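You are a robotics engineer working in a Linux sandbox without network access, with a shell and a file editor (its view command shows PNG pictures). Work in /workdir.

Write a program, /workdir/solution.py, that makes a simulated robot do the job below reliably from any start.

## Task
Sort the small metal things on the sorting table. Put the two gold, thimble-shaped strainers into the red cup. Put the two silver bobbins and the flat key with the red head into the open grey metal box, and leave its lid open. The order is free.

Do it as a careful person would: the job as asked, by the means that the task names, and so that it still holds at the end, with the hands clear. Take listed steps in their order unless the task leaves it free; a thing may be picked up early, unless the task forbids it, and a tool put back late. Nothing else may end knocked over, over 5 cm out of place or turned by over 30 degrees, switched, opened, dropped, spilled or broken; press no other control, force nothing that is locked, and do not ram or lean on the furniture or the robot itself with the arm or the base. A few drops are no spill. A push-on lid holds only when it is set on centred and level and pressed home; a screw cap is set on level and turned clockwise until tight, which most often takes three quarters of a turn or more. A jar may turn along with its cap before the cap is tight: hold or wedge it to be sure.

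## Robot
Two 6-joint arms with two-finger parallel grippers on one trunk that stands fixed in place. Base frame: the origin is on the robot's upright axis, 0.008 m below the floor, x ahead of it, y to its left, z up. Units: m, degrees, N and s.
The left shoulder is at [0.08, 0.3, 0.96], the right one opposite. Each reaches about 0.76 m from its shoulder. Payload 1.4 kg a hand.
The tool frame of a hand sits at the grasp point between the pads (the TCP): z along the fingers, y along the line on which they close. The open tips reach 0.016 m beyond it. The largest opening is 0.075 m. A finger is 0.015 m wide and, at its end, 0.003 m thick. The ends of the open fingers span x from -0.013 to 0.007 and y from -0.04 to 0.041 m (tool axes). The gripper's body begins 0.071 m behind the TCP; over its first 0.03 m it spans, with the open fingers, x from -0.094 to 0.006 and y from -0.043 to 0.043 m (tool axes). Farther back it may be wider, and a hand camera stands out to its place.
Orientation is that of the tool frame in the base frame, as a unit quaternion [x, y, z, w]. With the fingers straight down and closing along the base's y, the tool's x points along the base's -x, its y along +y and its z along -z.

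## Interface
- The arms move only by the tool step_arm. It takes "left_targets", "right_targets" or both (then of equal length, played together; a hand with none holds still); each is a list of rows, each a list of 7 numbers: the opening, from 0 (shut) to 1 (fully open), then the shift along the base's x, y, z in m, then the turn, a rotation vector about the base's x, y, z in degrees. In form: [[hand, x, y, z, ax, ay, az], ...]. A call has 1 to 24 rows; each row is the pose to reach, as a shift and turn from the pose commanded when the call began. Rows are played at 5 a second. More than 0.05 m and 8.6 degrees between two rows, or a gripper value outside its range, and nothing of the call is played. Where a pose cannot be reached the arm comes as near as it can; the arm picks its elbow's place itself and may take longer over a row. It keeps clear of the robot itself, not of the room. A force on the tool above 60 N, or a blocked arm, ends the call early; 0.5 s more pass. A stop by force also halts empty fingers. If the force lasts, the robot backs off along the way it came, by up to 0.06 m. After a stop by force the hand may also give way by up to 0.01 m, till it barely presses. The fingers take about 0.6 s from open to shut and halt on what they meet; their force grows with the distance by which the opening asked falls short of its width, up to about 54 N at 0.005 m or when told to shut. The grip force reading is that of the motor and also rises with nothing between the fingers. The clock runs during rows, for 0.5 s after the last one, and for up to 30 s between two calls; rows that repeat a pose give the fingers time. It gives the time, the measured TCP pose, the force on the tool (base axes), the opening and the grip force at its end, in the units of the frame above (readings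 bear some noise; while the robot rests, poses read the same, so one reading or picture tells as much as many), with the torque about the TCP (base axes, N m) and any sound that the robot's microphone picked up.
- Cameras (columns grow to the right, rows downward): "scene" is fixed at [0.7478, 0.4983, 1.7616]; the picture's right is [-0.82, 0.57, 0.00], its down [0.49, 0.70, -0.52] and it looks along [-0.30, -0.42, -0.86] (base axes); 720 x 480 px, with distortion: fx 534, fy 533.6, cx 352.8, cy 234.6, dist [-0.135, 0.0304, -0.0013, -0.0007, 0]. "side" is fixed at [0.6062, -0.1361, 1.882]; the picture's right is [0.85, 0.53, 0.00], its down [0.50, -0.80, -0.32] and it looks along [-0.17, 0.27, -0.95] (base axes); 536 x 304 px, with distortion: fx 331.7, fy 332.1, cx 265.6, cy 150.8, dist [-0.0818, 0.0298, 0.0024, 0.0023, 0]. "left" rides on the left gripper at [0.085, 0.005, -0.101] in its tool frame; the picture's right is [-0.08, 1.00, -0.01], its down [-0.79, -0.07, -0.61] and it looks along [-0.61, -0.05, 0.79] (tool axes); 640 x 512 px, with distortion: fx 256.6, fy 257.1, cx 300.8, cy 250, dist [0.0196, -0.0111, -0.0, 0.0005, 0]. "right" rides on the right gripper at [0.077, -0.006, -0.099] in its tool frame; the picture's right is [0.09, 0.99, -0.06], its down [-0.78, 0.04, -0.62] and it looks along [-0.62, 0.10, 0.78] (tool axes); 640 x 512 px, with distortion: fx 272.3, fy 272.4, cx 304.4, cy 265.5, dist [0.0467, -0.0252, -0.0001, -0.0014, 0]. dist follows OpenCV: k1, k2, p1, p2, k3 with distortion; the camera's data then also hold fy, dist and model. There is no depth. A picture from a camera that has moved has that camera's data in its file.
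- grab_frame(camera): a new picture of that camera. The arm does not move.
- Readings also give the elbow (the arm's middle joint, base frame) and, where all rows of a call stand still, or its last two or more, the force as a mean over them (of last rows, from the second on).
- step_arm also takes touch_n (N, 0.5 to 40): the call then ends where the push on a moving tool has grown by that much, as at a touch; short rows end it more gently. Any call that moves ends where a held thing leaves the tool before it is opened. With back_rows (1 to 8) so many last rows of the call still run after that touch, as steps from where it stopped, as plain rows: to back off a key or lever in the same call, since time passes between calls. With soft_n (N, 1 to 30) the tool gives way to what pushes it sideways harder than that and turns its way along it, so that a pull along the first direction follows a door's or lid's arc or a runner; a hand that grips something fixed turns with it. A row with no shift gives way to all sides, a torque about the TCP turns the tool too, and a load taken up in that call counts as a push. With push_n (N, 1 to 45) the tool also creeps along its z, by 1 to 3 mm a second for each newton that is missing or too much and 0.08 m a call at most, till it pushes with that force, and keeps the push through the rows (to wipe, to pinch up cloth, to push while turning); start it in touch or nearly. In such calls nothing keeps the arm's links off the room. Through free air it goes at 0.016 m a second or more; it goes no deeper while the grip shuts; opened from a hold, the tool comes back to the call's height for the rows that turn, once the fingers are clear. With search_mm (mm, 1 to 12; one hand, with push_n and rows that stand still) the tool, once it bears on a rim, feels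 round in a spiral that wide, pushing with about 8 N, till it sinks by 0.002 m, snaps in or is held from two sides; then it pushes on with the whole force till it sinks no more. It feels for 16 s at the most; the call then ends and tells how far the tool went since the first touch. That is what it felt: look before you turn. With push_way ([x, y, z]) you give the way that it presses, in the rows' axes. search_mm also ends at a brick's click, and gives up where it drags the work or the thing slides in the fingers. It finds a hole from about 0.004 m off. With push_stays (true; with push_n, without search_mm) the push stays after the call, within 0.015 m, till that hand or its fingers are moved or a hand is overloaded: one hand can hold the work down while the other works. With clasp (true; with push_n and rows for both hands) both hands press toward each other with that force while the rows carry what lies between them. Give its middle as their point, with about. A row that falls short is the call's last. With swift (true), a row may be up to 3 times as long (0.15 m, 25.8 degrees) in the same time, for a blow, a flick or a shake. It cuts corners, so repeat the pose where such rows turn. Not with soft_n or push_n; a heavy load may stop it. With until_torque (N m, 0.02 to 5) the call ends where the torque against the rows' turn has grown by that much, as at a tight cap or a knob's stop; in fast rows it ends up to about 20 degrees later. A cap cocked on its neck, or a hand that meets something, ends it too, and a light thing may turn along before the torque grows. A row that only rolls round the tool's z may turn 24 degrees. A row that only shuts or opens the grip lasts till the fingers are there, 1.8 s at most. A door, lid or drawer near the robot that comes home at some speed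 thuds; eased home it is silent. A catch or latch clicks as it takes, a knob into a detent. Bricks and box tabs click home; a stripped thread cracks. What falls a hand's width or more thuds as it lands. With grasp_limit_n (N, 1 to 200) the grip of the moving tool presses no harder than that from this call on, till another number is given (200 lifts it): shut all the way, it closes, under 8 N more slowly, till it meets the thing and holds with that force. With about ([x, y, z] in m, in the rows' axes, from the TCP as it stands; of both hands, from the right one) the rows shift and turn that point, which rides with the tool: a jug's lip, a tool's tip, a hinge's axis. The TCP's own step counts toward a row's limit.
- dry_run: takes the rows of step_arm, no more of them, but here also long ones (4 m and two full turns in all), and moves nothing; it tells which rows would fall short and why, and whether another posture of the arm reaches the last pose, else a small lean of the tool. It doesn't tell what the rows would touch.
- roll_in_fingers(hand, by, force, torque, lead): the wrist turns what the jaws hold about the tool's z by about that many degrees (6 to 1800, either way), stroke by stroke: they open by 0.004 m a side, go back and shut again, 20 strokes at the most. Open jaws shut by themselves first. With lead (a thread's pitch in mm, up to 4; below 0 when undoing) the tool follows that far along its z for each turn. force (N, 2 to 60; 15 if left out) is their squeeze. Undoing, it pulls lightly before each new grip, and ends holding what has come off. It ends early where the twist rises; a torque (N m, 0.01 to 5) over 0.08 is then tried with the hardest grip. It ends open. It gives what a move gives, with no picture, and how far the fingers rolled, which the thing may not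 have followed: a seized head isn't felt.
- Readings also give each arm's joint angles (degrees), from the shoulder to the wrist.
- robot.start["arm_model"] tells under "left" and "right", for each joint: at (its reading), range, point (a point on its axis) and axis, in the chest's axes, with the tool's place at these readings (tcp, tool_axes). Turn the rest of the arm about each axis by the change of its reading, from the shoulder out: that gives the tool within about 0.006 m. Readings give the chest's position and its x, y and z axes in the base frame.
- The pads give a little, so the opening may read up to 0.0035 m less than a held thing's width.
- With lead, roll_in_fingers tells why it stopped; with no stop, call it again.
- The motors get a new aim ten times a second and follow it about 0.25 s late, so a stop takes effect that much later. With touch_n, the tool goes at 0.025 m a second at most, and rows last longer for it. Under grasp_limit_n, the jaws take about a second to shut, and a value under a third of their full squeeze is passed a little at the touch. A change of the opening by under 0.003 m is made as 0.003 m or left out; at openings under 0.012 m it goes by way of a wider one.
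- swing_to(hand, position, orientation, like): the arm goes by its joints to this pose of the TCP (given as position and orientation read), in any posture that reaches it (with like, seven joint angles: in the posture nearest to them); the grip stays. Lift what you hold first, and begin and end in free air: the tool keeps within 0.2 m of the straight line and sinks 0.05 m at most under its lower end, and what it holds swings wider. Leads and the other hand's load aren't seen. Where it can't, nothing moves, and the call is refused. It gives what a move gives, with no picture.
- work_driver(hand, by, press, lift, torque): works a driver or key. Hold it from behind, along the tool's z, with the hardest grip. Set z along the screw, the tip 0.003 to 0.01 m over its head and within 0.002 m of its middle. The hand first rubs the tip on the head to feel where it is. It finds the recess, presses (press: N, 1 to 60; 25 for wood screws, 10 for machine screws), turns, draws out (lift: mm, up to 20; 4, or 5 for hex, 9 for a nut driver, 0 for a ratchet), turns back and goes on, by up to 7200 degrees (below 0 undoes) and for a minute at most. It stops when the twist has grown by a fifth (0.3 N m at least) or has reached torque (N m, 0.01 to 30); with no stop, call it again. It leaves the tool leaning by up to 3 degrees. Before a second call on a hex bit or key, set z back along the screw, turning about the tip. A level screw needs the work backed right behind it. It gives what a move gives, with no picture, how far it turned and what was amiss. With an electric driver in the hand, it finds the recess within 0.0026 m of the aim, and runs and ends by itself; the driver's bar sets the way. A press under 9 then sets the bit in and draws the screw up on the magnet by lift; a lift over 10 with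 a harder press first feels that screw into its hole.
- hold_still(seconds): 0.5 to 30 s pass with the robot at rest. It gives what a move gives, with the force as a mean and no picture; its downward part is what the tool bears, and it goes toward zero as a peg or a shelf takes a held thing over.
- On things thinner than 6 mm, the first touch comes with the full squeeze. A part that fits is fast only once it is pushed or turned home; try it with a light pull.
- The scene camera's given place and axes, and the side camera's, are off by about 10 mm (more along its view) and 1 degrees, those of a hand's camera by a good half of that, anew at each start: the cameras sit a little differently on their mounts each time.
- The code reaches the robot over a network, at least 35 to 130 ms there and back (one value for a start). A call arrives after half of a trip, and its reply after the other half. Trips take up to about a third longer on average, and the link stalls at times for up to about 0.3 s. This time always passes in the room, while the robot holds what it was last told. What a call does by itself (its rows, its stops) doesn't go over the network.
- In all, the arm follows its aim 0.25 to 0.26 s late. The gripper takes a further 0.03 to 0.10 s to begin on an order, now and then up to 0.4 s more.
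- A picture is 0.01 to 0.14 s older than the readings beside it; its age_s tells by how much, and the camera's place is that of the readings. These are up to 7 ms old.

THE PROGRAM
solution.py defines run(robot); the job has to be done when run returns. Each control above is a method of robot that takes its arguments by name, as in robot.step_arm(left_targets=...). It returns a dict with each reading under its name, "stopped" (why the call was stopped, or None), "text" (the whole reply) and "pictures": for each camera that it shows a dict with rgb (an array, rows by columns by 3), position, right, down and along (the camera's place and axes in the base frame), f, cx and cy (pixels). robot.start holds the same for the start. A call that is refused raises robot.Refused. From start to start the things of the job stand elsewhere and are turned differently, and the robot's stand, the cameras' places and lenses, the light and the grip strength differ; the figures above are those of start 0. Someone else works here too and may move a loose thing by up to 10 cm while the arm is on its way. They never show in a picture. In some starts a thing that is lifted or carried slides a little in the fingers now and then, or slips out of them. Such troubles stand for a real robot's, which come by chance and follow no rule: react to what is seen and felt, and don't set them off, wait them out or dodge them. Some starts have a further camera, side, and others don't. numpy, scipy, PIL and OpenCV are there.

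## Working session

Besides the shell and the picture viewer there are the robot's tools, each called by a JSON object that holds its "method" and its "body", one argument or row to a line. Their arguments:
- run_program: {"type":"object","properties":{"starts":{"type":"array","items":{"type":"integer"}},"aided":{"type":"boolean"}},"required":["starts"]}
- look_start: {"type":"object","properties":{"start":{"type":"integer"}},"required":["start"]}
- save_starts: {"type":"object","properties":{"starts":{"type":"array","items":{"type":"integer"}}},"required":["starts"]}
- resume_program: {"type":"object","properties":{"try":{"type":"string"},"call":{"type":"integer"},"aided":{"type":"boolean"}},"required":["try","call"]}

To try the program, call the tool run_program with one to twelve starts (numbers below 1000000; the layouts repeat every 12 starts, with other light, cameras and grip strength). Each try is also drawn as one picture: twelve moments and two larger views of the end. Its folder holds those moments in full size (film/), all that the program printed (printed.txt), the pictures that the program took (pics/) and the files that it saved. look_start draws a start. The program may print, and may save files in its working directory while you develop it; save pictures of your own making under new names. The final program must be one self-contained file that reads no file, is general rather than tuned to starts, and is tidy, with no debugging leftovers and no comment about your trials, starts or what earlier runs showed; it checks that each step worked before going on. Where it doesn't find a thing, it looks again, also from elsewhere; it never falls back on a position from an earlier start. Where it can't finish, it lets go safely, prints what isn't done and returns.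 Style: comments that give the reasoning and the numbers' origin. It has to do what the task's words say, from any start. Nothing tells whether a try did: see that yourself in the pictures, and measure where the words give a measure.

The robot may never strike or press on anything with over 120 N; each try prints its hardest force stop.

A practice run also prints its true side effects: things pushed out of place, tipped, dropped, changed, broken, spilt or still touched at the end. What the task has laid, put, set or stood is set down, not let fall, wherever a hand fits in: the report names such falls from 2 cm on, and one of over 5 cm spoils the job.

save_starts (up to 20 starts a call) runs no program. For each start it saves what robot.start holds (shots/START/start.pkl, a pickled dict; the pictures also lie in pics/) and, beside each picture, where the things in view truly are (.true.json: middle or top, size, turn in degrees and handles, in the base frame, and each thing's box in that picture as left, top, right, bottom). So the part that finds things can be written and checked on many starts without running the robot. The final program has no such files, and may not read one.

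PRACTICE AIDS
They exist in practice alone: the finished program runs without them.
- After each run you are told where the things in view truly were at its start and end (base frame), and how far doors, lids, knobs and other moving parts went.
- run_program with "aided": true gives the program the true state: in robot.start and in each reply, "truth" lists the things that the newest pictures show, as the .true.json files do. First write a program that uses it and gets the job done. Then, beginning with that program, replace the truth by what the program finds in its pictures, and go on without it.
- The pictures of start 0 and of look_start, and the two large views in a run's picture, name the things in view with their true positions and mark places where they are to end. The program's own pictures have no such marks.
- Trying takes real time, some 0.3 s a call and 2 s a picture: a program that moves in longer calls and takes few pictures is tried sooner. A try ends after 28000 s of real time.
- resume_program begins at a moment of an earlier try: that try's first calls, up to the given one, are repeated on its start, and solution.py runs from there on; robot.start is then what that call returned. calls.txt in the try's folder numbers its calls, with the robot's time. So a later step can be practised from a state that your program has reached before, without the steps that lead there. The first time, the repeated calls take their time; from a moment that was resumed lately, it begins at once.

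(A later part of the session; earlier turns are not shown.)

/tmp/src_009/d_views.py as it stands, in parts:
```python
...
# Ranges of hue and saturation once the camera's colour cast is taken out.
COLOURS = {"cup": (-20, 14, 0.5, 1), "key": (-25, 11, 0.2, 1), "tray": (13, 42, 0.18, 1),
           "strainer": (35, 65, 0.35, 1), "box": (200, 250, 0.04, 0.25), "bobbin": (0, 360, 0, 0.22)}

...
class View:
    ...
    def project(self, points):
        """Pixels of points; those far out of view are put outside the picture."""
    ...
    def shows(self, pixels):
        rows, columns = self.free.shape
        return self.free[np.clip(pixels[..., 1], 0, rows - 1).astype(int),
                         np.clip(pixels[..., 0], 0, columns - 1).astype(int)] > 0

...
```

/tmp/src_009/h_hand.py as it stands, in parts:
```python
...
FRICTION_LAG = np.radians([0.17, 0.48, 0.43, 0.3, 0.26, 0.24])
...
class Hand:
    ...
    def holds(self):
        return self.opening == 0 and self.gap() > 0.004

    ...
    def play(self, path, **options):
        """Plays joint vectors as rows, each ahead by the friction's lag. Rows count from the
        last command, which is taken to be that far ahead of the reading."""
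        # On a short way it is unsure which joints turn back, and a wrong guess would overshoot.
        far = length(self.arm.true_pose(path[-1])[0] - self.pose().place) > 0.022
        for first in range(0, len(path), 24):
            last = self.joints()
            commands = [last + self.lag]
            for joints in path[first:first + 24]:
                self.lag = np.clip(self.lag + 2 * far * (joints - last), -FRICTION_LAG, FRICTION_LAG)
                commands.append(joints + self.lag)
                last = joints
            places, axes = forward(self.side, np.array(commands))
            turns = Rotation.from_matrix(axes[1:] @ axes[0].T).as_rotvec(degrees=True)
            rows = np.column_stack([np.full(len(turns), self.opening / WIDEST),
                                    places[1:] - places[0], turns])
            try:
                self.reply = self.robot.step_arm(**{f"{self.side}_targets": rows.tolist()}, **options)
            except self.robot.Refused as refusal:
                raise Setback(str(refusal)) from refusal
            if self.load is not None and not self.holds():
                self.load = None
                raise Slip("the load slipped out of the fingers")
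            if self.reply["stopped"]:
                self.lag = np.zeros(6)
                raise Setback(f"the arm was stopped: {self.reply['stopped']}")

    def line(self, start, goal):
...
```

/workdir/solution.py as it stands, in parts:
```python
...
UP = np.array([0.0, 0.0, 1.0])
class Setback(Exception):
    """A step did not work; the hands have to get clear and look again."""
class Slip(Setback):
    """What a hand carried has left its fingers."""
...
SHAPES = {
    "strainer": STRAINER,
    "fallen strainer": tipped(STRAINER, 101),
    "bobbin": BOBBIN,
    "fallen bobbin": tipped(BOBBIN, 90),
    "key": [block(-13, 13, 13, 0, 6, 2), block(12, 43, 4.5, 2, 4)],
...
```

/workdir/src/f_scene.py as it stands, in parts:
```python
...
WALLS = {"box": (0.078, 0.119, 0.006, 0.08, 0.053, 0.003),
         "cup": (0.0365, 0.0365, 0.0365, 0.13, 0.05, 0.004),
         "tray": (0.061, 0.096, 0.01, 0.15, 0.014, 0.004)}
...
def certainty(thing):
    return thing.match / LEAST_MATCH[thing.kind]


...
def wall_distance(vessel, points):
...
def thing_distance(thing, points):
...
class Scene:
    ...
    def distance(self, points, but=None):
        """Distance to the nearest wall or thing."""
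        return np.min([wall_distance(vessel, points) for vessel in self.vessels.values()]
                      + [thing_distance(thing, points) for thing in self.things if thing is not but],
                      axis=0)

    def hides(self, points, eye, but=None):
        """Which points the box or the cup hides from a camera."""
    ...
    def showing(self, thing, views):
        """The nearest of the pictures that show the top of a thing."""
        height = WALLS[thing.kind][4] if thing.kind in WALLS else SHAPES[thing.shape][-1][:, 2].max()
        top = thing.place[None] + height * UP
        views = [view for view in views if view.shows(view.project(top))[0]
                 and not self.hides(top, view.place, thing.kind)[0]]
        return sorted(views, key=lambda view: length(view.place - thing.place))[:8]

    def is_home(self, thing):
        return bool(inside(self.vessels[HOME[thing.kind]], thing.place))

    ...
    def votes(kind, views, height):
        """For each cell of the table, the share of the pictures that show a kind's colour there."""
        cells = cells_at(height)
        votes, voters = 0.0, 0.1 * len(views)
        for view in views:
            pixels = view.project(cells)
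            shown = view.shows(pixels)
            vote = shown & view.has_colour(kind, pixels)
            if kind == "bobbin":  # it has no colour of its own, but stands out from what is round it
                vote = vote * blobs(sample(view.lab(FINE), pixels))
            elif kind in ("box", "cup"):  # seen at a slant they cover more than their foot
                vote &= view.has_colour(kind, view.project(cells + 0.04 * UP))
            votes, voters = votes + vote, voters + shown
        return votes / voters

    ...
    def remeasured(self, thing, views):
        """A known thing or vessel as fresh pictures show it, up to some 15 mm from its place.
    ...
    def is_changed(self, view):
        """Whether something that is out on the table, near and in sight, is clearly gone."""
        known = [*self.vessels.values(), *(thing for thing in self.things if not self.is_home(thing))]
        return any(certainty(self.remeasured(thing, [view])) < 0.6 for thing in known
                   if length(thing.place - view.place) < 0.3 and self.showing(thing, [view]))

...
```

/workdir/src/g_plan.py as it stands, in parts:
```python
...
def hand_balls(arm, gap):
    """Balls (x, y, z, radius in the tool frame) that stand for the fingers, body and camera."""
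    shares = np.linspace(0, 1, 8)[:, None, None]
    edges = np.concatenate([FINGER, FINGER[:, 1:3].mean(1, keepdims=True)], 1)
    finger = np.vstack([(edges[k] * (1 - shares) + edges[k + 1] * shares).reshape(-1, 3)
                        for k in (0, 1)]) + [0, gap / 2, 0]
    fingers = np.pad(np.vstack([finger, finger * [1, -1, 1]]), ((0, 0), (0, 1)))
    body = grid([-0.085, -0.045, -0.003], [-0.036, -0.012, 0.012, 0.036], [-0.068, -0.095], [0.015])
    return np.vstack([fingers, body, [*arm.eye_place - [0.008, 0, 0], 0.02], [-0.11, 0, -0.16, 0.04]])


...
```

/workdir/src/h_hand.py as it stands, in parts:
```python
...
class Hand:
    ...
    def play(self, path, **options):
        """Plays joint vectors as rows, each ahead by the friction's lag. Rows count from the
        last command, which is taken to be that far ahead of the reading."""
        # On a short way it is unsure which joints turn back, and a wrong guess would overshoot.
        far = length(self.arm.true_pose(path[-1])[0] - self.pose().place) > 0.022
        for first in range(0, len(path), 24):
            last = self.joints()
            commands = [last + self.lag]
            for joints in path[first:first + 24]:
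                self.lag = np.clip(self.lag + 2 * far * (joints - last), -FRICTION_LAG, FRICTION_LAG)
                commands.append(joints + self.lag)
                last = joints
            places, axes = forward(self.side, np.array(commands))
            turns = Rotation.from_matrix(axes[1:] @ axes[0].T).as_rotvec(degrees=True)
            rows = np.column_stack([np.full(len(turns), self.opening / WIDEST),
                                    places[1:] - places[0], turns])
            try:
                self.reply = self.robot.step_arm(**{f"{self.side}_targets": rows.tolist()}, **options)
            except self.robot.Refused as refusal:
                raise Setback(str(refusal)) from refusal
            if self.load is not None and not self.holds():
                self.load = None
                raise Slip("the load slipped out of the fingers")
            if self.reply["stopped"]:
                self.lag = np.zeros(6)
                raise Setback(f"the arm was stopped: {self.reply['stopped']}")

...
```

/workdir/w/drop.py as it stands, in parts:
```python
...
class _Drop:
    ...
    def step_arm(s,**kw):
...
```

```bash
cd /workdir && cat src/i_job.py
```

```text
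# -------------------------------------------------------------------------------------- the job

# Poses of the left hand as x, y, z, heading and tilt; the right one's are their mirror images.
# They keep a hand's breadth above where the hands start, and work each joint through its range.
PARKED = (0.28, 0.4, 1.03, 20, 15)
SURVEY = [(0.36, 0.36, 1.06, 0, 25), (0.4, 0.42, 1.05, -45, 20), (0.46, 0.33, 1.08, -85, 10),
          (0.44, 0.28, 1.04, -35, 5), (0.5, 0.25, 1.14, 0, 40), (0.46, 0.3, 1.04, 55, 15),
          (0.4, 0.22, 0.99, 0, 10), (0.36, 0.12, 1.1, -15, 30), (0.48, 0.05, 1.06, -80, 20),
          (0.46, -0.06, 1.02, -45, 30), (0.53, 0.06, 1.02, -20, 45), (0.45, 0.1, 1.06, 35, 25)]
# Two shorter rounds, taken in turn, for looking over the table again.
ROUNDS = [[(0.38, 0.38, 1.05, 10, 10), (0.46, 0.3, 1.06, -50, 15), (0.4, 0.15, 1.04, -10, 10),
           (0.48, 0.02, 1.04, -30, 15)],
          [(0.44, 0.42, 1.05, -30, 10), (0.42, 0.25, 1.02, 0, 0), (0.47, 0.15, 1.06, 45, 15),
           (0.46, 0.05, 1.04, -75, 10)]]
TRAVEL_HEIGHT = 0.072  # of the hand's or its load's lowest point: 15 mm above the box's walls
ATTEMPTS, TRIES_AT_ONE_PLACE = 30, 4


def mirrored(hand, x, y, z, heading, tilt):
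    side = SIDE[hand.side]
    return Pose(np.array([x, y * side, z]), tool_axes(heading * side, tilt))


def has_moved(before, after):
    """Whether a thing is so far from where it was taken to be that the plan has to be made anew."""
    turned = abs((after.yaw - before.yaw + 180) % 360 - 180) * (after.shape in YAWS)
    return length((after.place - before.place)[:2]) > 0.008 or turned > 7


class Job:
    def __init__(self, robot):
        self.hands = [Hand(robot, side) for side in SIDE]
        self.scene, self.busy, self.rounds = None, None, cycle(ROUNDS)

    def raised(self, hand, pose):
        """The same pose, at least so high that nothing on the table but the lid can be hit."""
        balls = self.balls(hand)
        for _ in range(2):  # higher up the hand has to tilt more, which lowers its camera
            place, axes = hand.arm.true_pose(hand.arm.reaching(pose.place, pose.axes))
            lowest = (carried(balls, place, axes)[:, 2] - balls[:, 3]).min()
            pose = Pose(place + UP * max(self.scene.table + TRAVEL_HEIGHT - lowest, 0), pose.axes)
        return pose

    @staticmethod
    def balls(hand):
        balls = hand_balls(hand.arm, max(hand.gap(), hand.opening))
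        return balls if hand.load is None else np.vstack([balls, np.pad(hand.load, ((0, 0), (0, 1)))])

    def rise(self, hand):
        goal = self.raised(hand, hand.pose())
        if goal.place[2] - hand.pose().place[2] > 0.005:
            hand.move(goal, LADEN)

    def travel(self, hand, pose, opening=None):
        """Brings a hand above a pose, round the lid if need be, with the other hand parked."""
        if self.busy not in (hand, None):
            self.park(self.busy)
        self.busy = hand
        if not self.scene:
            hand.move(pose)
            return
        self.rise(hand)
        if opening:
            hand.opening = opening
        start, goal = hand.pose(), self.raised(hand, pose)
        drawn_in = [Pose(np.minimum(end.place, [0.42, 1, 2]), end.axes) for end in (start, goal)]
        for route in ([start, goal], [start, *drawn_in, goal]):
            path = np.vstack([hand.line(*leg) for leg in zip(route, route[1:])])
            free = room(self.scene, self.balls(hand), *hand.arm.true_pose(path))
            if free.min() >= min(0.01, free[0] - 0.002):
                for stop in route[1:]:
                    hand.move(stop)
                return
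        raise Setback("the lid is in the way")

    def park(self, hand):
        self.travel(hand, mirrored(hand, *PARKED))
        self.busy = None

    def pictures_from(self, poses):
        views = []
        for hand in sorted(self.hands, key=lambda hand: hand is not self.busy):
            for pose in poses[::-1] if hand is self.busy else poses:
                self.travel(hand, mirrored(hand, *pose), WIDEST)
                views.append(hand.look())
        return views

    def survey(self):
        """Calibrates the arms and finds the table with all that is on it."""
        for hand in self.hands:
            pose = hand.pose()
            hand.move(Pose(np.maximum(pose.place, [0, -1, 0.98]), pose.axes))
            self.park(hand)
        views = self.pictures_from(SURVEY)
        agreeing = calibrate([hand.arm for hand in self.hands], views)
        dbg('calibrated', agreeing, *[(np.degrees(h.arm.offsets).round(1), h.arm.fingers_seen) for h in self.hands]) #DEV
        if agreeing < 400:
            raise Setback("the pictures do not agree with each other")
        scene = Scene(views)
        scene.find_all(views)
        self.scene = scene

    def look_round(self):
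        """Looks over the table, and from more places for as long as something is in doubt."""
        views = []
        for _ in ROUNDS:
            views = views[-8:] + self.pictures_from(next(self.rounds))
            self.scene.find_all(views)
            if not self.in_doubt():
                return

    def in_doubt(self):
        known = [*self.scene.vessels.values(), *self.scene.things]
        return sum(certainty(thing) > SURE for thing in known) < len(WALLS) + sum(WANTED.values())

    def choose_hand(self, thing):
        offers = []
        for hand in self.hands:
            with suppress(Setback):
                grip = plan_grip(hand.arm, self.scene, thing)
                release = plan_release(hand.arm, self.scene, thing, grip)
                stretch = length(np.array([grip.place, release.place]) - arm_root(hand.side)).sum()
                offers.append((grip.cost + release.cost + stretch / 0.1, hand))
                dbg('offer', hand.side, grip.cost, release.cost, stretch) #DEV
        if not offers:
            raise Setback("neither hand can bring it to its vessel")
        return min(offers, key=lambda offer: offer[0])[1]

    def seen_again(self, thing, view):
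        """A thing as a close picture shows it. One that has been found at the same place again
        after a setback is there, even if the light makes it faint from this side."""
        found = self.scene.remeasured(thing, [view])
        if certainty(found) < (0.7 if self.scene.tries(thing) else 1):
            raise Setback(f"the {thing.kind} is no longer where it was")
        self.scene.update(thing, found)
        return found

    def pick(self, hand, thing):
        """Grips a thing. Returns it as last seen, and the pose of the grip."""
        hold = HOLDS[thing.shape]
        self.travel(hand, plan_grip(hand.arm, self.scene, thing), hold.width + SPARE)
        view = hand.look()
        thing = self.seen_again(thing, view)
        if not self.scene.tries(thing) and self.scene.is_changed(view):
            raise Setback("something near it has been moved")
        # A last look from just above it, where the arm's errors are the same as in the grip.
        grip, planned_for = plan_grip(hand.arm, self.scene, thing), thing
        self.travel(hand, grip)
        hand.move(grip.shifted(0.03 * UP), LADEN)
        thing = self.seen_again(thing, hand.look())
        if has_moved(planned_for, thing):
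            raise Setback(f"the {thing.kind} has been moved")
        grip = grip.shifted(thing.place - planned_for.place)
        if hand.lower(grip) > 0.011:
            raise Setback("something is in the hand's way")
        hand.set_fingers(0)
        dbg('gripped', thing.shape, thing.place, hand.gap(), hand.pose().place - grip.place) #DEV
        if not 0.4 * hold.width < hand.gap() < hold.width + 0.013:
            hand.set_fingers(hold.width + SPARE)
            raise Setback(f"the fingers missed the {thing.kind}")
        self.scene.things.remove(thing)
        hand.load = load_points(thing, hand.pose())
        return thing, hand.pose()

    def stays(self, vessel, view, tries):
        """Whether a close picture shows a vessel where it was. The cup is found anew in it; the
        box is grey like much else, so that one picture can do no more than confirm it."""
        if vessel.kind == "cup":
            return not has_moved(vessel, self.scene.find_vessel("cup", [view]))
        if certainty(self.scene.remeasured(vessel, [view])) < 0.8 - 0.3 * tries:
            raise Setback("the box is no longer where it was")
        return True

    def bring_over(self, hand, thing, grip):
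        """Carries a gripped thing to above its vessel. Returns the pose at which to let go."""
        scene = self.scene
        for _ in range(4):
            vessel = scene.vessels[HOME[thing.kind]]
            self.travel(hand, plan_release(hand.arm, scene, thing, grip))
            if self.stays(vessel, hand.look(), scene.tries(thing)):
                release = plan_release(hand.arm, scene, thing, grip)
                self.travel(hand, release)
                return release
        raise Setback(f"the {vessel.kind} does not stay in one place")

    def as_left(self, hand, thing, grip):
        """Where a gripped thing comes to lie if it leaves the hand now."""
        pose = hand.pose()
        motion = pose.axes @ grip.axes.T
        return self.scene.grounded(replace(
            thing, place=pose.place + motion @ (thing.place - grip.place),
            yaw=thing.yaw + np.degrees(np.arctan2(motion[1, 0], motion[0, 0])),
            match=1.3 * LEAST_MATCH[thing.kind]))

    def put(self, hand, thing, grip):
        """Sets a gripped thing down in its vessel, and looks whether it is there."""
        scene, kind = self.scene, HOME[thing.kind]
        release = self.bring_over(hand, thing, grip)
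        rests = hand.lower(release) > 0.005
        foot = carried(hand.load, hand.pose().place, hand.pose().axes)[:, 2].min()
        if rests and foot > scene.vessels[kind].place[2] + WALLS[kind][4] - 0.01:
            raise Setback(f"the {thing.kind} does not go down into the {kind}")
        thing = self.as_left(hand, thing, grip)
        dbg('release', thing.place, 'fall', round(foot - thing.place[2], 4), 'tip', np.degrees(np.arccos(min(1, (release.axes @ grip.axes.T)[2, 2]))).round(), release.cost) #DEV
        hand.set_fingers(hand.gap() + LET_GO)
        scene.things.append(thing)
        self.rise(hand)
        view, vessel = hand.look(), scene.vessels[kind]
        found = scene.remeasured(thing, [view])
        if certainty(found) > 1:
            scene.update(thing, replace(found, match=1.5 * LEAST_MATCH[thing.kind]))
        if not self.stays(vessel, view, 0):
            raise Setback(f"the {kind} has been moved")

    def put_back(self, hand, grip):
        with suppress(Setback):
            self.travel(hand, grip)
        with suppress(Setback):
            pose = hand.pose()
            hand.lower(pose.shifted((grip.place - pose.place) * UP))
        hand.set_fingers(hand.gap() + LET_GO)

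    def sort(self, thing):
        dbg('== sort', thing.shape, thing.place) #DEV
        hand = self.choose_hand(thing)
        thing, grip = self.pick(hand, thing)
        try:
            self.put(hand, thing, grip)
        except Slip:
            self.scene.things.append(self.as_left(hand, thing, grip))
            raise
        finally:
            if hand.holds():
                self.put_back(hand, grip)

    def waiting(self):
        """What is still to be sorted: what is sure and untried first, and of that the tall
        strainers, as they stand in the hands' way."""
        scene = self.scene
        things = [thing for thing in scene.things
                  if not scene.is_home(thing) and scene.tries(thing) < TRIES_AT_ONE_PLACE]
        return sorted(things, key=lambda thing: (
            certainty(thing) < SURE, scene.tries(thing) // 2, thing.kind != "strainer",
            length(thing.place - scene.vessels[HOME[thing.kind]].place)))

    def missing(self):
        home = Counter(thing.kind for thing in self.scene.things if self.scene.is_home(thing))
        return Counter(WANTED) - home

    def work(self):
        """Looks and sorts in turn, until a look shows nothing more to be done."""
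        for _ in range(ATTEMPTS):
            thing = None
            try:
                first_look = not self.scene
                if first_look:
                    self.survey()
                if not first_look or self.in_doubt():
                    self.look_round()
                if not self.waiting():
                    return
                while self.waiting():
                    thing = self.waiting()[0]
                    self.sort(thing)
            except Setback as setback:
                print(f"Looking again, as {setback}.")
                dbg('SETBACK', setback) #DEV
                if thing:
                    self.scene.failures.append(thing.place)


def run(robot):
    job = Job(robot)
    job.work()
    with suppress(Setback):
        if job.busy:
            job.park(job.busy)
    for kind, count in (job.missing() if job.scene else WANTED).items():
        print(f"Not done: {count} x {kind} not in the {HOME[kind]}.")
```

```bash
cd /workdir && python - <<'E'
import re
p='src/h_hand.py'; s=open(p).read()
old='''            if self.load is not None and not self.holds():
                self.load = None
                raise Slip("the load slipped out of the fingers")
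            if self.reply["stopped"]:
                self.lag = np.zeros(6)
                raise Setback(f"the arm was stopped: {self.reply['stopped']}")
'''
new='''            stopped = self.reply["stopped"]
            if stopped:
                self.lag = np.zeros(6)
            if self.load is not None and not self.holds():
                self.load = None
                raise Slip("the load slipped out of the fingers")
            if stopped:
                raise Setback(f"the arm was stopped: {stopped}")
'''
assert old in s
open(p,'w').write(s.replace(old,new))
E
cat > w/final.sh <<'E'
#!/bin/sh
cd /workdir; cat src/*.py | grep -v '#DEV' > solution.py
E
sh w/final.sh; awk 'length>100{print FILENAME": "FNR": "length}' solution.py; grep -n "dbg" solution.py; python -m pyflakes solution.py 2>&1 | head; python -c "import ast;ast.parse(open('solution.py').read())"; cat w/rec.py; cat w/drop.py; ls
```

```text
solution.py: 290: 101
solution.py: 641: 101
solution.py: 655: 101
solution.py: 677: 101
solution.py: 751: 102
solution.py: 839: 102
solution.py: 984: 101
solution.py: 992: 102
solution.py: 1090: 102
python3.13: No module named pyflakes


# ---- development wrapper
import pickle, time, traceback
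class _Rec:
    def __init__(s, robot):
        s.robot=robot; s.start=robot.start; s.Refused=robot.Refused; s.f=open('log.pkl','wb'); s.n=0; s.put('start',{},robot.start)
    def put(s,name,kw,r):
        r=dict(r); r['pictures']={k:dict(v,rgb=cv2.imencode('.png',v['rgb'],[cv2.IMWRITE_PNG_COMPRESSION,1])[1]) for k,v in r.get('pictures',{}).items()}
        pickle.dump((name,kw,r),s.f); s.f.flush()
    def __getattr__(s,name):
        def call(**kw):
            r=getattr(s.robot,name)(**kw); s.n+=1; s.put(name,kw,r)
            odd=[l for l in r['text'].split('\n') if l.split(':')[0] not in s.start and 'mean force' not in l and 'allow a turn' not in l and l!='taken']
            if odd: dbg('  !!',name,odd)
            return r
        return call
_out=None; _rec=None
def dbg(*a):
    global _out
    if _out is None: _out=open('out.txt','w')
    with np.printoptions(precision=4,suppress=True,linewidth=200): print(f'[{_rec.n if _rec else 0}]',*a,file=_out,flush=True)
_run=run
def run(robot):
    global _rec
    _rec=_Rec(robot); t=time.process_time()
    try: _run(_rec)
    finally: dbg('cpu',round(time.process_time()-t))


# ---- development: let things fall on purpose, to test the recovery
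class _Drop:
    def __init__(s,robot):
        s.robot=robot; s.start=robot.start; s.Refused=robot.Refused; s.rng=np.random.default_rng(int(abs(robot.start['right_position'][0])*1e5)); s.due=None; s.left=4
    def grab_frame(s,**kw): return s.robot.grab_frame(**kw)
    def step_arm(s,**kw):
        key=[k for k in kw if k.endswith('targets')][0]; rows=kw[key]
        if 'grasp_limit_n' in kw:
            s.due=int(s.rng.choice([0,1,1])) if rows[0][0]==0 and s.left and s.rng.random()<.6 else None
        elif s.due is not None:
            s.due-=1
            if s.due<0:
                i=min(int(s.rng.integers(2,len(rows))),19); s.due=None; s.left-=1; dbg('  !! DROP')
                s.robot.step_arm(**{key:rows[:i-1]+[[.6]+r[1:] for r in (rows[i-1],rows[i],rows[i],rows[i])]})
                return s.robot.step_arm(**{key:[[0]*7]*2})
        return s.robot.step_arm(**kw)
_run0=_run
def _run(r): _run0(_Drop(r))
pics
runs
shots
solution.py
src
start0
w
```

```bash
cd /workdir && python - <<'E'
def rep(f,a,b):
    p='src/'+f; s=open(p).read(); assert s.count(a)==1,(f,a); open(p,'w').write(s.replace(a,b))
rep('d_views.py','''COLOURS = {"cup": (-20, 14, 0.5, 1), "key": (-25, 11, 0.2, 1), "tray": (13, 42, 0.18, 1),
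           "strainer": (35, 65, 0.35, 1), "box": (200, 250, 0.04, 0.25), "bobbin": (0, 360, 0, 0.22)}''',
'''COLOURS = {"cup": (-20, 14, 0.5, 1), "tray": (13, 42, 0.18, 1), "box": (200, 250, 0.04, 0.25),
           "key": (-25, 11, 0.2, 1), "strainer": (35, 65, 0.35, 1), "bobbin": (0, 360, 0, 0.22)}''')
rep('f_scene.py','''        return np.min([wall_distance(vessel, points) for vessel in self.vessels.values()]
                      + [thing_distance(thing, points) for thing in self.things if thing is not but],
                      axis=0)
''','''        walls = [wall_distance(vessel, points) for vessel in self.vessels.values()]
        things = [thing_distance(thing, points) for thing in self.things if thing is not but]
        return np.min(walls + things, 0)
''')
rep('f_scene.py','''        height = WALLS[thing.kind][4] if thing.kind in WALLS else SHAPES[thing.shape][-1][:, 2].max()
        top = thing.place[None] + height * UP
        views = [view for view in views if view.shows(view.project(top))[0]
                 and not self.hides(top, view.place, thing.kind)[0]]
''','''        kind = thing.kind
        height = WALLS[kind][4] if kind in WALLS else SHAPES[thing.shape][-1][:, 2].max()
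        top = thing.place[None] + height * UP
        views = [view for view in views
                 if view.shows(view.project(top))[0] and not self.hides(top, view.place, kind)[0]]
''')
rep('f_scene.py','# it has no colour of its own, but stands out from what is round it','# it has no colour of its own, but stands out from its ground')
rep('f_scene.py','''        known = [*self.vessels.values(), *(thing for thing in self.things if not self.is_home(thing))]
        return any(certainty(self.remeasured(thing, [view])) < 0.6 for thing in known
''','''        unsorted = [thing for thing in self.things if not self.is_home(thing)]
        return any(certainty(self.remeasured(thing, [view])) < 0.6
                   for thing in [*self.vessels.values(), *unsorted]
''')
rep('g_plan.py','''    return np.vstack([fingers, body, [*arm.eye_place - [0.008, 0, 0], 0.02], [-0.11, 0, -0.16, 0.04]])
''','''    camera, wrist = [*arm.eye_place - [0.008, 0, 0], 0.02], [-0.11, 0, -0.16, 0.04]
    return np.vstack([fingers, body, camera, wrist])
''')
rep('h_hand.py','''                self.lag = np.clip(self.lag + 2 * far * (joints - last), -FRICTION_LAG, FRICTION_LAG)
''','''                if far:
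                    self.lag = np.clip(self.lag + 2 * (joints - last), -FRICTION_LAG, FRICTION_LAG)
''')
rep('h_hand.py','''                                    places[1:] - places[0], turns])
            try:
                self.reply = self.robot.step_arm(**{f"{self.side}_targets": rows.tolist()}, **options)
''','''                                    places[1:] - places[0], turns]).tolist()
            try:
                self.reply = self.robot.step_arm(**{f"{self.side}_targets": rows}, **options)
''')
rep('i_job.py','''        return balls if hand.load is None else np.vstack([balls, np.pad(hand.load, ((0, 0), (0, 1)))])
''','''        if hand.load is None:
            return balls
        return np.vstack([balls, np.pad(hand.load, ((0, 0), (0, 1)))])
''')
E
sh w/final.sh; awk 'length>100{print FILENAME": "FNR": "length}' solution.py; sh w/mk.sh; cat w/drop.py >> solution.py; python -c "import ast;ast.parse(open('solution.py').read())"
```

```text
(no output)
```

{"method": "run_program", "body": {
  "starts": [60,62,65,66,69,71],
  "aided": true
}}

```text
start 60: the program ran to its end; ended at 490 s after 246 calls; force stops 0; side effects: bobbin was dropped, not set down; bobbin was let fall 6 cm into its place; picture: runs/013_start60/film.png
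truly, at the start (base frame, m): inlet strainer middle [0.537, -0.001, 0.892], turned -53.0 degrees; coin cup middle [0.675, 0.017, 0.893], turned 60.0 degrees; inlet strainer middle [0.489, -0.16, 0.888], turned -150.0 degrees; bobbin middle [0.511, 0.119, 0.878], turned -85.0 degrees; cash box middle [0.561, 0.344, 0.894], turned -88.0 degrees; bobbin middle [0.449, 0.374, 0.874], turned 17.0 degrees; coin drawer key middle [0.423, 0.219, 0.871], turned -168.0 degrees; amenity tray middle [0.522, 0.06, 0.875], turned -81.0 degrees; cash box lid middle [0.69, 0.349, 1.001], turned to 105.0 degrees (shut 0.0, open 105.0); ticket printer print key middle [0.746, 0.341, 0.916], slid to -0.0 (shut 0.0, open 0.003); table napkin middle [0.465, 0.712, 0.886], its own corners [[0.482, 0.802, 0.868], [0.547, 0.669, 0.905], [0.467, 0.58, 0.87], [0.42, 0.737, 0.868]], 35% lying open
truly, at the end (base frame, m): inlet strainer middle [0.715, 0.038, 0.892], turned -68.0 degrees; coin cup middle [0.703, 0.02, 0.893], turned 79.0 degrees; inlet strainer middle [0.692, 0.015, 0.892], turned -135.0 degrees; bobbin middle [0.559, 0.378, 0.878], turned -58.0 degrees; cash box middle [0.561, 0.344, 0.894], turned -88.0 degrees; bobbin middle [0.457, 0.389, 0.874], turned 2.0 degrees; coin drawer key middle [0.548, 0.307, 0.875], turned -175.0 degrees; table napkin middle [0.465, 0.712, 0.886], its own corners [[0.482, 0.802, 0.868], [0.547, 0.669, 0.905], [0.467, 0.58, 0.87], [0.42, 0.737, 0.868]], 35% lying open; cash box lid middle [0.69, 0.349, 1.001], turned to 105.0 degrees (shut 0.0, open 105.0); amenity tray middle [0.522, 0.06, 0.875], turned -81.0 degrees
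truly, parts that move: cash box lid turns from 0 (shut) to 105 (open) degrees: 105 at the start, 105 to 105 on the way, 105 at the end; ticket printer print key slides from 0 (shut) to 3 (open) mm: -0 at the start, -0 to -0 on the way, -0 at the end; ticket printer lid turns from 0 (shut) to 100 (open) degrees: -0 at the start, -0 to -0 on the way, -0 at the end; laundry scale tare button slides from 0 (shut) to 2 (open) mm: -0 at the start, -0 to -0 on the way, -0 at the end
Looking again, as the load slipped out of the fingers.
Looking again, as the load slipped out of the fingers.
Looking again, as the load slipped out of the fingers.
Looking again, as the load slipped out of the fingers.

start 62: the program ran to its end; ended at 779 s after 385 calls; force stops 0; side effects: none; picture: runs/013_start62/film.png
truly, at the start (base frame, m): inlet strainer middle [0.486, -0.031, 0.89], turned 70.0 degrees; coin cup middle [0.656, -0.001, 0.891], turned -126.0 degrees; inlet strainer middle [0.496, -0.15, 0.886], turned -145.0 degrees; bobbin middle [0.482, 0.033, 0.876], turned 29.0 degrees; cash box middle [0.568, 0.253, 0.892], turned -90.0 degrees; bobbin middle [0.441, 0.261, 0.872], turned 70.0 degrees; coin drawer key middle [0.442, 0.171, 0.869], turned -118.0 degrees; amenity tray middle [0.493, -0.01, 0.873], turned -85.0 degrees; cash box lid middle [0.698, 0.254, 1.0], turned to 105.0 degrees (shut 0.0, open 105.0); table napkin middle [0.485, 0.624, 0.884], its own corners [[0.505, 0.713, 0.866], [0.565, 0.578, 0.903], [0.482, 0.492, 0.868], [0.441, 0.651, 0.866]], 35% lying open; ticket printer middle [0.8, 0.244, 0.921], turned -90.0 degrees; laundry scale tare button middle [0.795, -0.137, 0.93], slid to -0.0 (shut 0.0, open 0.002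); wool scarf middle [0.655, 0.658, 0.903], its own corners [[0.683, 0.466, 0.892], [0.791, 0.413, 0.89], [0.582, 0.811, 0.905], [0.517, 0.887, 0.867]], 20% lying open
truly, at the end (base frame, m): inlet strainer middle [0.646, 0.015, 0.89], turned 78.0 degrees; coin cup middle [0.651, 0.0, 0.891], turned -129.0 degrees; inlet strainer middle [0.669, -0.013, 0.893], turned -140.0 degrees; bobbin middle [0.52, 0.321, 0.876], turned 57.0 degrees; cash box middle [0.568, 0.253, 0.892], turned -90.0 degrees; bobbin middle [0.547, 0.218, 0.876], turned 62.0 degrees; coin drawer key middle [0.554, 0.287, 0.873], turned 173.0 degrees; table napkin middle [0.485, 0.624, 0.884], its own corners [[0.505, 0.713, 0.866], [0.565, 0.578, 0.903], [0.482, 0.492, 0.868], [0.441, 0.651, 0.866]], 35% lying open; cash box lid middle [0.698, 0.254, 1.0], turned to 105.0 degrees (shut 0.0, open 105.0)
truly, parts that move: cash box lid turns from 0 (shut) to 105 (open) degrees: 105 at the start, 105 to 105 on the way, 105 at the end; laundry scale tare button slides from 0 (shut) to 2 (open) mm: -0 at the start, -0 to -0 on the way, -0 at the end; ticket printer lid turns from 0 (shut) to 100 (open) degrees: -0 at the start, -0 to -0 on the way, -0 at the end; ticket printer print key slides from 0 (shut) to 3 (open) mm: -0 at the start, -0 to -0 on the way, -0 at the end
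Looking again, as the strainer is no longer where it was.
Looking again, as the load slipped out of the fingers.
Looking again, as the load slipped out of the fingers.
Looking again, as the load slipped out of the fingers.
Looking again, as the load slipped out of the fingers.

start 65: the program ran to its end; ended at 723 s after 360 calls; force stops 0; side effects: bobbin was dropped, not set down; bobbin was dropped, not set down; bobbin was let fall 7 cm into its place; bobbin was let fall 7 cm into its place; picture: runs/013_start65/film.png
truly, at the start (base frame, m): inlet strainer middle [0.509, -0.062, 0.892], turned -82.0 degrees; coin cup middle [0.641, -0.098, 0.893], turned -80.0 degrees; inlet strainer middle [0.485, -0.304, 0.888], turned -18.0 degrees; bobbin middle [0.511, -0.003, 0.879], turned 177.0 degrees; cash box middle [0.566, 0.2, 0.893], turned -86.0 degrees; bobbin middle [0.398, 0.259, 0.875], turned -135.0 degrees; coin drawer key middle [0.428, 0.09, 0.871], turned -115.0 degrees; amenity tray middle [0.516, -0.063, 0.875], turned -94.0 degrees; table napkin middle [0.444, 0.564, 0.886], its own corners [[0.457, 0.655, 0.869], [0.527, 0.524, 0.905], [0.45, 0.433, 0.87], [0.398, 0.588, 0.869]], 35% lying open; cash box lid middle [0.686, 0.209, 0.992], turned to 105.0 degrees (shut 0.0, open 105.0); laundry scale tare button middle [0.796, -0.188, 0.932], slid to -0.0 (shut 0.0, open 0.002); wool scarf middle [0.611, 0.611, 0.905], its own corners [[0.653, 0.421, 0.894], [0.764, 0.376, 0.892], [0.526, 0.758, 0.908], [0.456, 0.829, 0.87]], 20% lying open; ticket printer print key middle [0.738, 0.205, 0.916], slid to -0.0 (shut 0.0, open 0.003)
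truly, at the end (base frame, m): inlet strainer middle [0.666, -0.092, 0.892], turned 80.0 degrees; coin cup middle [0.649, -0.107, 0.893], turned -80.0 degrees; inlet strainer middle [0.637, -0.111, 0.885], turned -103.0 degrees; bobbin middle [0.589, 0.22, 0.878], turned -162.0 degrees; cash box middle [0.566, 0.2, 0.893], turned -86.0 degrees; bobbin middle [0.542, 0.234, 0.878], turned -140.0 degrees; coin drawer key middle [0.582, 0.157, 0.875], turned -11.0 degrees; table napkin middle [0.444, 0.564, 0.886], its own corners [[0.457, 0.655, 0.869], [0.527, 0.524, 0.905], [0.45, 0.433, 0.87], [0.398, 0.588, 0.869]], 35% lying open; wool scarf middle [0.611, 0.611, 0.905], its own corners [[0.653, 0.421, 0.894], [0.764, 0.376, 0.892], [0.526, 0.758, 0.908], [0.456, 0.829, 0.87]], 20% lying open; amenity tray middle [0.516, -0.063, 0.875], turned -94.0 degrees
truly, parts that move: cash box lid turns from 0 (shut) to 105 (open) degrees: 105 at the start, 105 to 105 on the way, 105 at the end; laundry scale tare button slides from 0 (shut) to 2 (open) mm: -0 at the start, -0 to -0 on the way, -0 at the end; ticket printer print key slides from 0 (shut) to 3 (open) mm: -0 at the start, -0 to -0 on the way, -0 at the end; ticket printer lid turns from 0 (shut) to 100 (open) degrees: -0 at the start, -0 to -0 on the way, -0 at the end
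Looking again, as the load slipped out of the fingers.
Looking again, as the load slipped out of the fingers.
Looking again, as the strainer does not go down into the cup.
Looking again, as the strainer does not go down into the cup.
Looking again, as the load slipped out of the fingers.
Looking again, as the load slipped out of the fingers.
Looking again, as the strainer does not go down into the cup.
Looking again, as the strainer does not go down into the cup.
Not done: 1 x strainer not in the cup.

start 66: the program ran to its end; ended at 447 s after 238 calls; force stops 0; side effects: none; picture: runs/013_start66/film.png
truly, at the start (base frame, m): inlet strainer middle [0.487, -0.031, 0.883], turned -88.0 degrees; coin cup middle [0.716, -0.117, 0.884], turned 22.0 degrees; inlet strainer middle [0.453, -0.243, 0.879], turned 42.0 degrees; bobbin middle [0.526, 0.003, 0.869], turned -127.0 degrees; cash box middle [0.605, 0.246, 0.885], turned -95.0 degrees; bobbin middle [0.457, 0.228, 0.865], turned 113.0 degrees; coin drawer key middle [0.468, 0.135, 0.862], turned 54.0 degrees; amenity tray middle [0.508, -0.035, 0.866], turned -102.0 degrees; cash box lid middle [0.733, 0.234, 0.992], turned to 105.0 degrees (shut 0.0, open 105.0); table napkin middle [0.559, 0.624, 0.877], its own corners [[0.588, 0.71, 0.859], [0.634, 0.57, 0.896], [0.544, 0.493, 0.861], [0.518, 0.654, 0.859]], 35% lying open; ticket printer print key middle [0.788, 0.219, 0.907], slid to -0.0 (shut 0.0, open 0.003); laundry scale tare button middle [0.818, -0.183, 0.923], slid to -0.0 (shut 0.0, open 0.002)
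truly, at the end (base frame, m): inlet strainer middle [0.738, -0.103, 0.883], turned 36.0 degrees; coin cup middle [0.717, -0.112, 0.884], turned 8.0 degrees; inlet strainer middle [0.708, -0.098, 0.883], turned 17.0 degrees; bobbin middle [0.606, 0.284, 0.869], turned -99.0 degrees; cash box middle [0.605, 0.246, 0.885], turned -95.0 degrees; bobbin middle [0.617, 0.177, 0.869], turned 130.0 degrees; coin drawer key middle [0.598, 0.22, 0.866], turned -6.0 degrees; table napkin middle [0.559, 0.624, 0.877], its own corners [[0.588, 0.71, 0.859], [0.634, 0.57, 0.896], [0.544, 0.493, 0.861], [0.518, 0.654, 0.859]], 35% lying open
truly, parts that move: cash box lid turns from 0 (shut) to 105 (open) degrees: 105 at the start, 105 to 105 on the way, 105 at the end; ticket printer print key slides from 0 (shut) to 3 (open) mm: -0 at the start, -0 to -0 on the way, -0 at the end; laundry scale tare button slides from 0 (shut) to 2 (open) mm: -0 at the start, -0 to -0 on the way, -0 at the end; ticket printer lid turns from 0 (shut) to 100 (open) degrees: -0 at the start, -0 to -0 on the way, -0 at the end
Looking again, as the load slipped out of the fingers.
Looking again, as the load slipped out of the fingers.
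Looking again, as the load slipped out of the fingers.

start 69: the program ran to its end; ended at 637 s after 318 calls; force stops 0; side effects: bobbin was dropped, not set down; bobbin was let fall 8 cm into its place; picture: runs/013_start69/film.png
truly, at the start (base frame, m): inlet strainer middle [0.552, -0.074, 0.875], turned 48.0 degrees; coin cup middle [0.647, -0.168, 0.876], turned 158.0 degrees; inlet strainer middle [0.429, -0.205, 0.871], turned -108.0 degrees; bobbin middle [0.544, -0.02, 0.862], turned -121.0 degrees; cash box middle [0.62, 0.193, 0.877], turned -97.0 degrees; bobbin middle [0.503, 0.26, 0.858], turned 20.0 degrees; coin drawer key middle [0.457, 0.184, 0.854], turned 117.0 degrees; amenity tray middle [0.529, -0.042, 0.858], turned -107.0 degrees; table napkin middle [0.575, 0.582, 0.869], its own corners [[0.606, 0.668, 0.852], [0.649, 0.527, 0.888], [0.557, 0.452, 0.853], [0.535, 0.614, 0.852]], 35% lying open; laundry scale tare button middle [0.77, -0.223, 0.915], slid to -0.0 (shut 0.0, open 0.002); cash box lid middle [0.746, 0.179, 0.982], turned to 105.0 degrees (shut 0.0, open 105.0); ticket printer print key middle [0.796, 0.173, 0.899], slid to -0.0 (shut 0.0, open 0.003)
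truly, at the end (base frame, m): inlet strainer middle [0.669, -0.174, 0.868], turned -69.0 degrees; coin cup middle [0.659, -0.177, 0.876], turned 167.0 degrees; inlet strainer middle [0.641, -0.184, 0.881], turned -127.0 degrees; bobbin middle [0.631, 0.122, 0.861], turned -98.0 degrees; cash box middle [0.62, 0.193, 0.877], turned -97.0 degrees; bobbin middle [0.601, 0.168, 0.861], turned 14.0 degrees; coin drawer key middle [0.588, 0.261, 0.858], turned 171.0 degrees; table napkin middle [0.575, 0.582, 0.869], its own corners [[0.606, 0.668, 0.852], [0.649, 0.527, 0.888], [0.557, 0.452, 0.853], [0.535, 0.614, 0.852]], 35% lying open
truly, parts that move: laundry scale tare button slides from 0 (shut) to 2 (open) mm: -0 at the start, -0 to -0 on the way, -0 at the end; cash box lid turns from 0 (shut) to 105 (open) degrees: 105 at the start, 105 to 105 on the way, 105 at the end; ticket printer print key slides from 0 (shut) to 3 (open) mm: -0 at the start, -0 to -0 on the way, -0 at the end; ticket printer lid turns from 0 (shut) to 100 (open) degrees: -0 at the start, -0 to -0 on the way, -0 at the end
Looking again, as the load slipped out of the fingers.
Looking again, as the load slipped out of the fingers.
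Looking again, as the fingers missed the strainer.
Looking again, as the fingers missed the strainer.
Looking again, as the load slipped out of the fingers.
Looking again, as the load slipped out of the fingers.
Looking again, as the load slipped out of the fingers.

start 71: the program ran to its end; ended at 475 s after 242 calls; force stops 0; side effects: bobbin was dropped, not set down; bobbin was let fall 6 cm into its place; picture: runs/013_start71/film.png
truly, at the start (base frame, m): inlet strainer middle [0.596, -0.082, 0.886], turned 86.0 degrees; coin cup middle [0.749, -0.024, 0.888], turned 96.0 degrees; inlet strainer middle [0.704, -0.213, 0.882], turned 1.0 degrees; bobbin middle [0.594, -0.016, 0.873], turned 157.0 degrees; cash box middle [0.652, 0.21, 0.89], turned -93.0 degrees; bobbin middle [0.514, 0.231, 0.869], turned 68.0 degrees; coin drawer key middle [0.521, 0.167, 0.865], turned -56.0 degrees; amenity tray middle [0.584, -0.065, 0.869], turned -91.0 degrees; table napkin middle [0.589, 0.586, 0.881], its own corners [[0.614, 0.673, 0.863], [0.667, 0.535, 0.899], [0.579, 0.454, 0.864], [0.547, 0.614, 0.863]], 35% lying open; cash box lid middle [0.786, 0.204, 1.001], turned to 105.0 degrees (shut 0.0, open 105.0)
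truly, at the end (base frame, m): inlet strainer middle [0.77, -0.003, 0.886], turned 103.0 degrees; coin cup middle [0.754, -0.014, 0.888], turned 87.0 degrees; inlet strainer middle [0.755, -0.032, 0.886], turned -16.0 degrees; bobbin middle [0.674, 0.172, 0.873], turned 179.0 degrees; cash box middle [0.652, 0.21, 0.89], turned -93.0 degrees; bobbin middle [0.56, 0.284, 0.869], turned 70.0 degrees; coin drawer key middle [0.619, 0.172, 0.87], turned -9.0 degrees; table napkin middle [0.589, 0.586, 0.881], its own corners [[0.614, 0.673, 0.863], [0.667, 0.535, 0.899], [0.579, 0.454, 0.864], [0.547, 0.614, 0.863]], 35% lying open
truly, parts that move: cash box lid turns from 0 (shut) to 105 (open) degrees: 105 at the start, 105 to 105 on the way, 105 at the end; ticket printer print key slides from 0 (shut) to 3 (open) mm: -0 at the start, -0 to -0 on the way, -0 at the end; laundry scale tare button slides from 0 (shut) to 2 (open) mm: -0 at the start, -0 to -0 on the way, -0 at the end; ticket printer lid turns from 0 (shut) to 100 (open) degrees: -0 at the start, -0 to -0 on the way, -0 at the end
Looking again, as the load slipped out of the fingers.
Looking again, as the load slipped out of the fingers.
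Looking again, as the bobbin is no longer where it was.
Looking again, as the load slipped out of the fingers.
```

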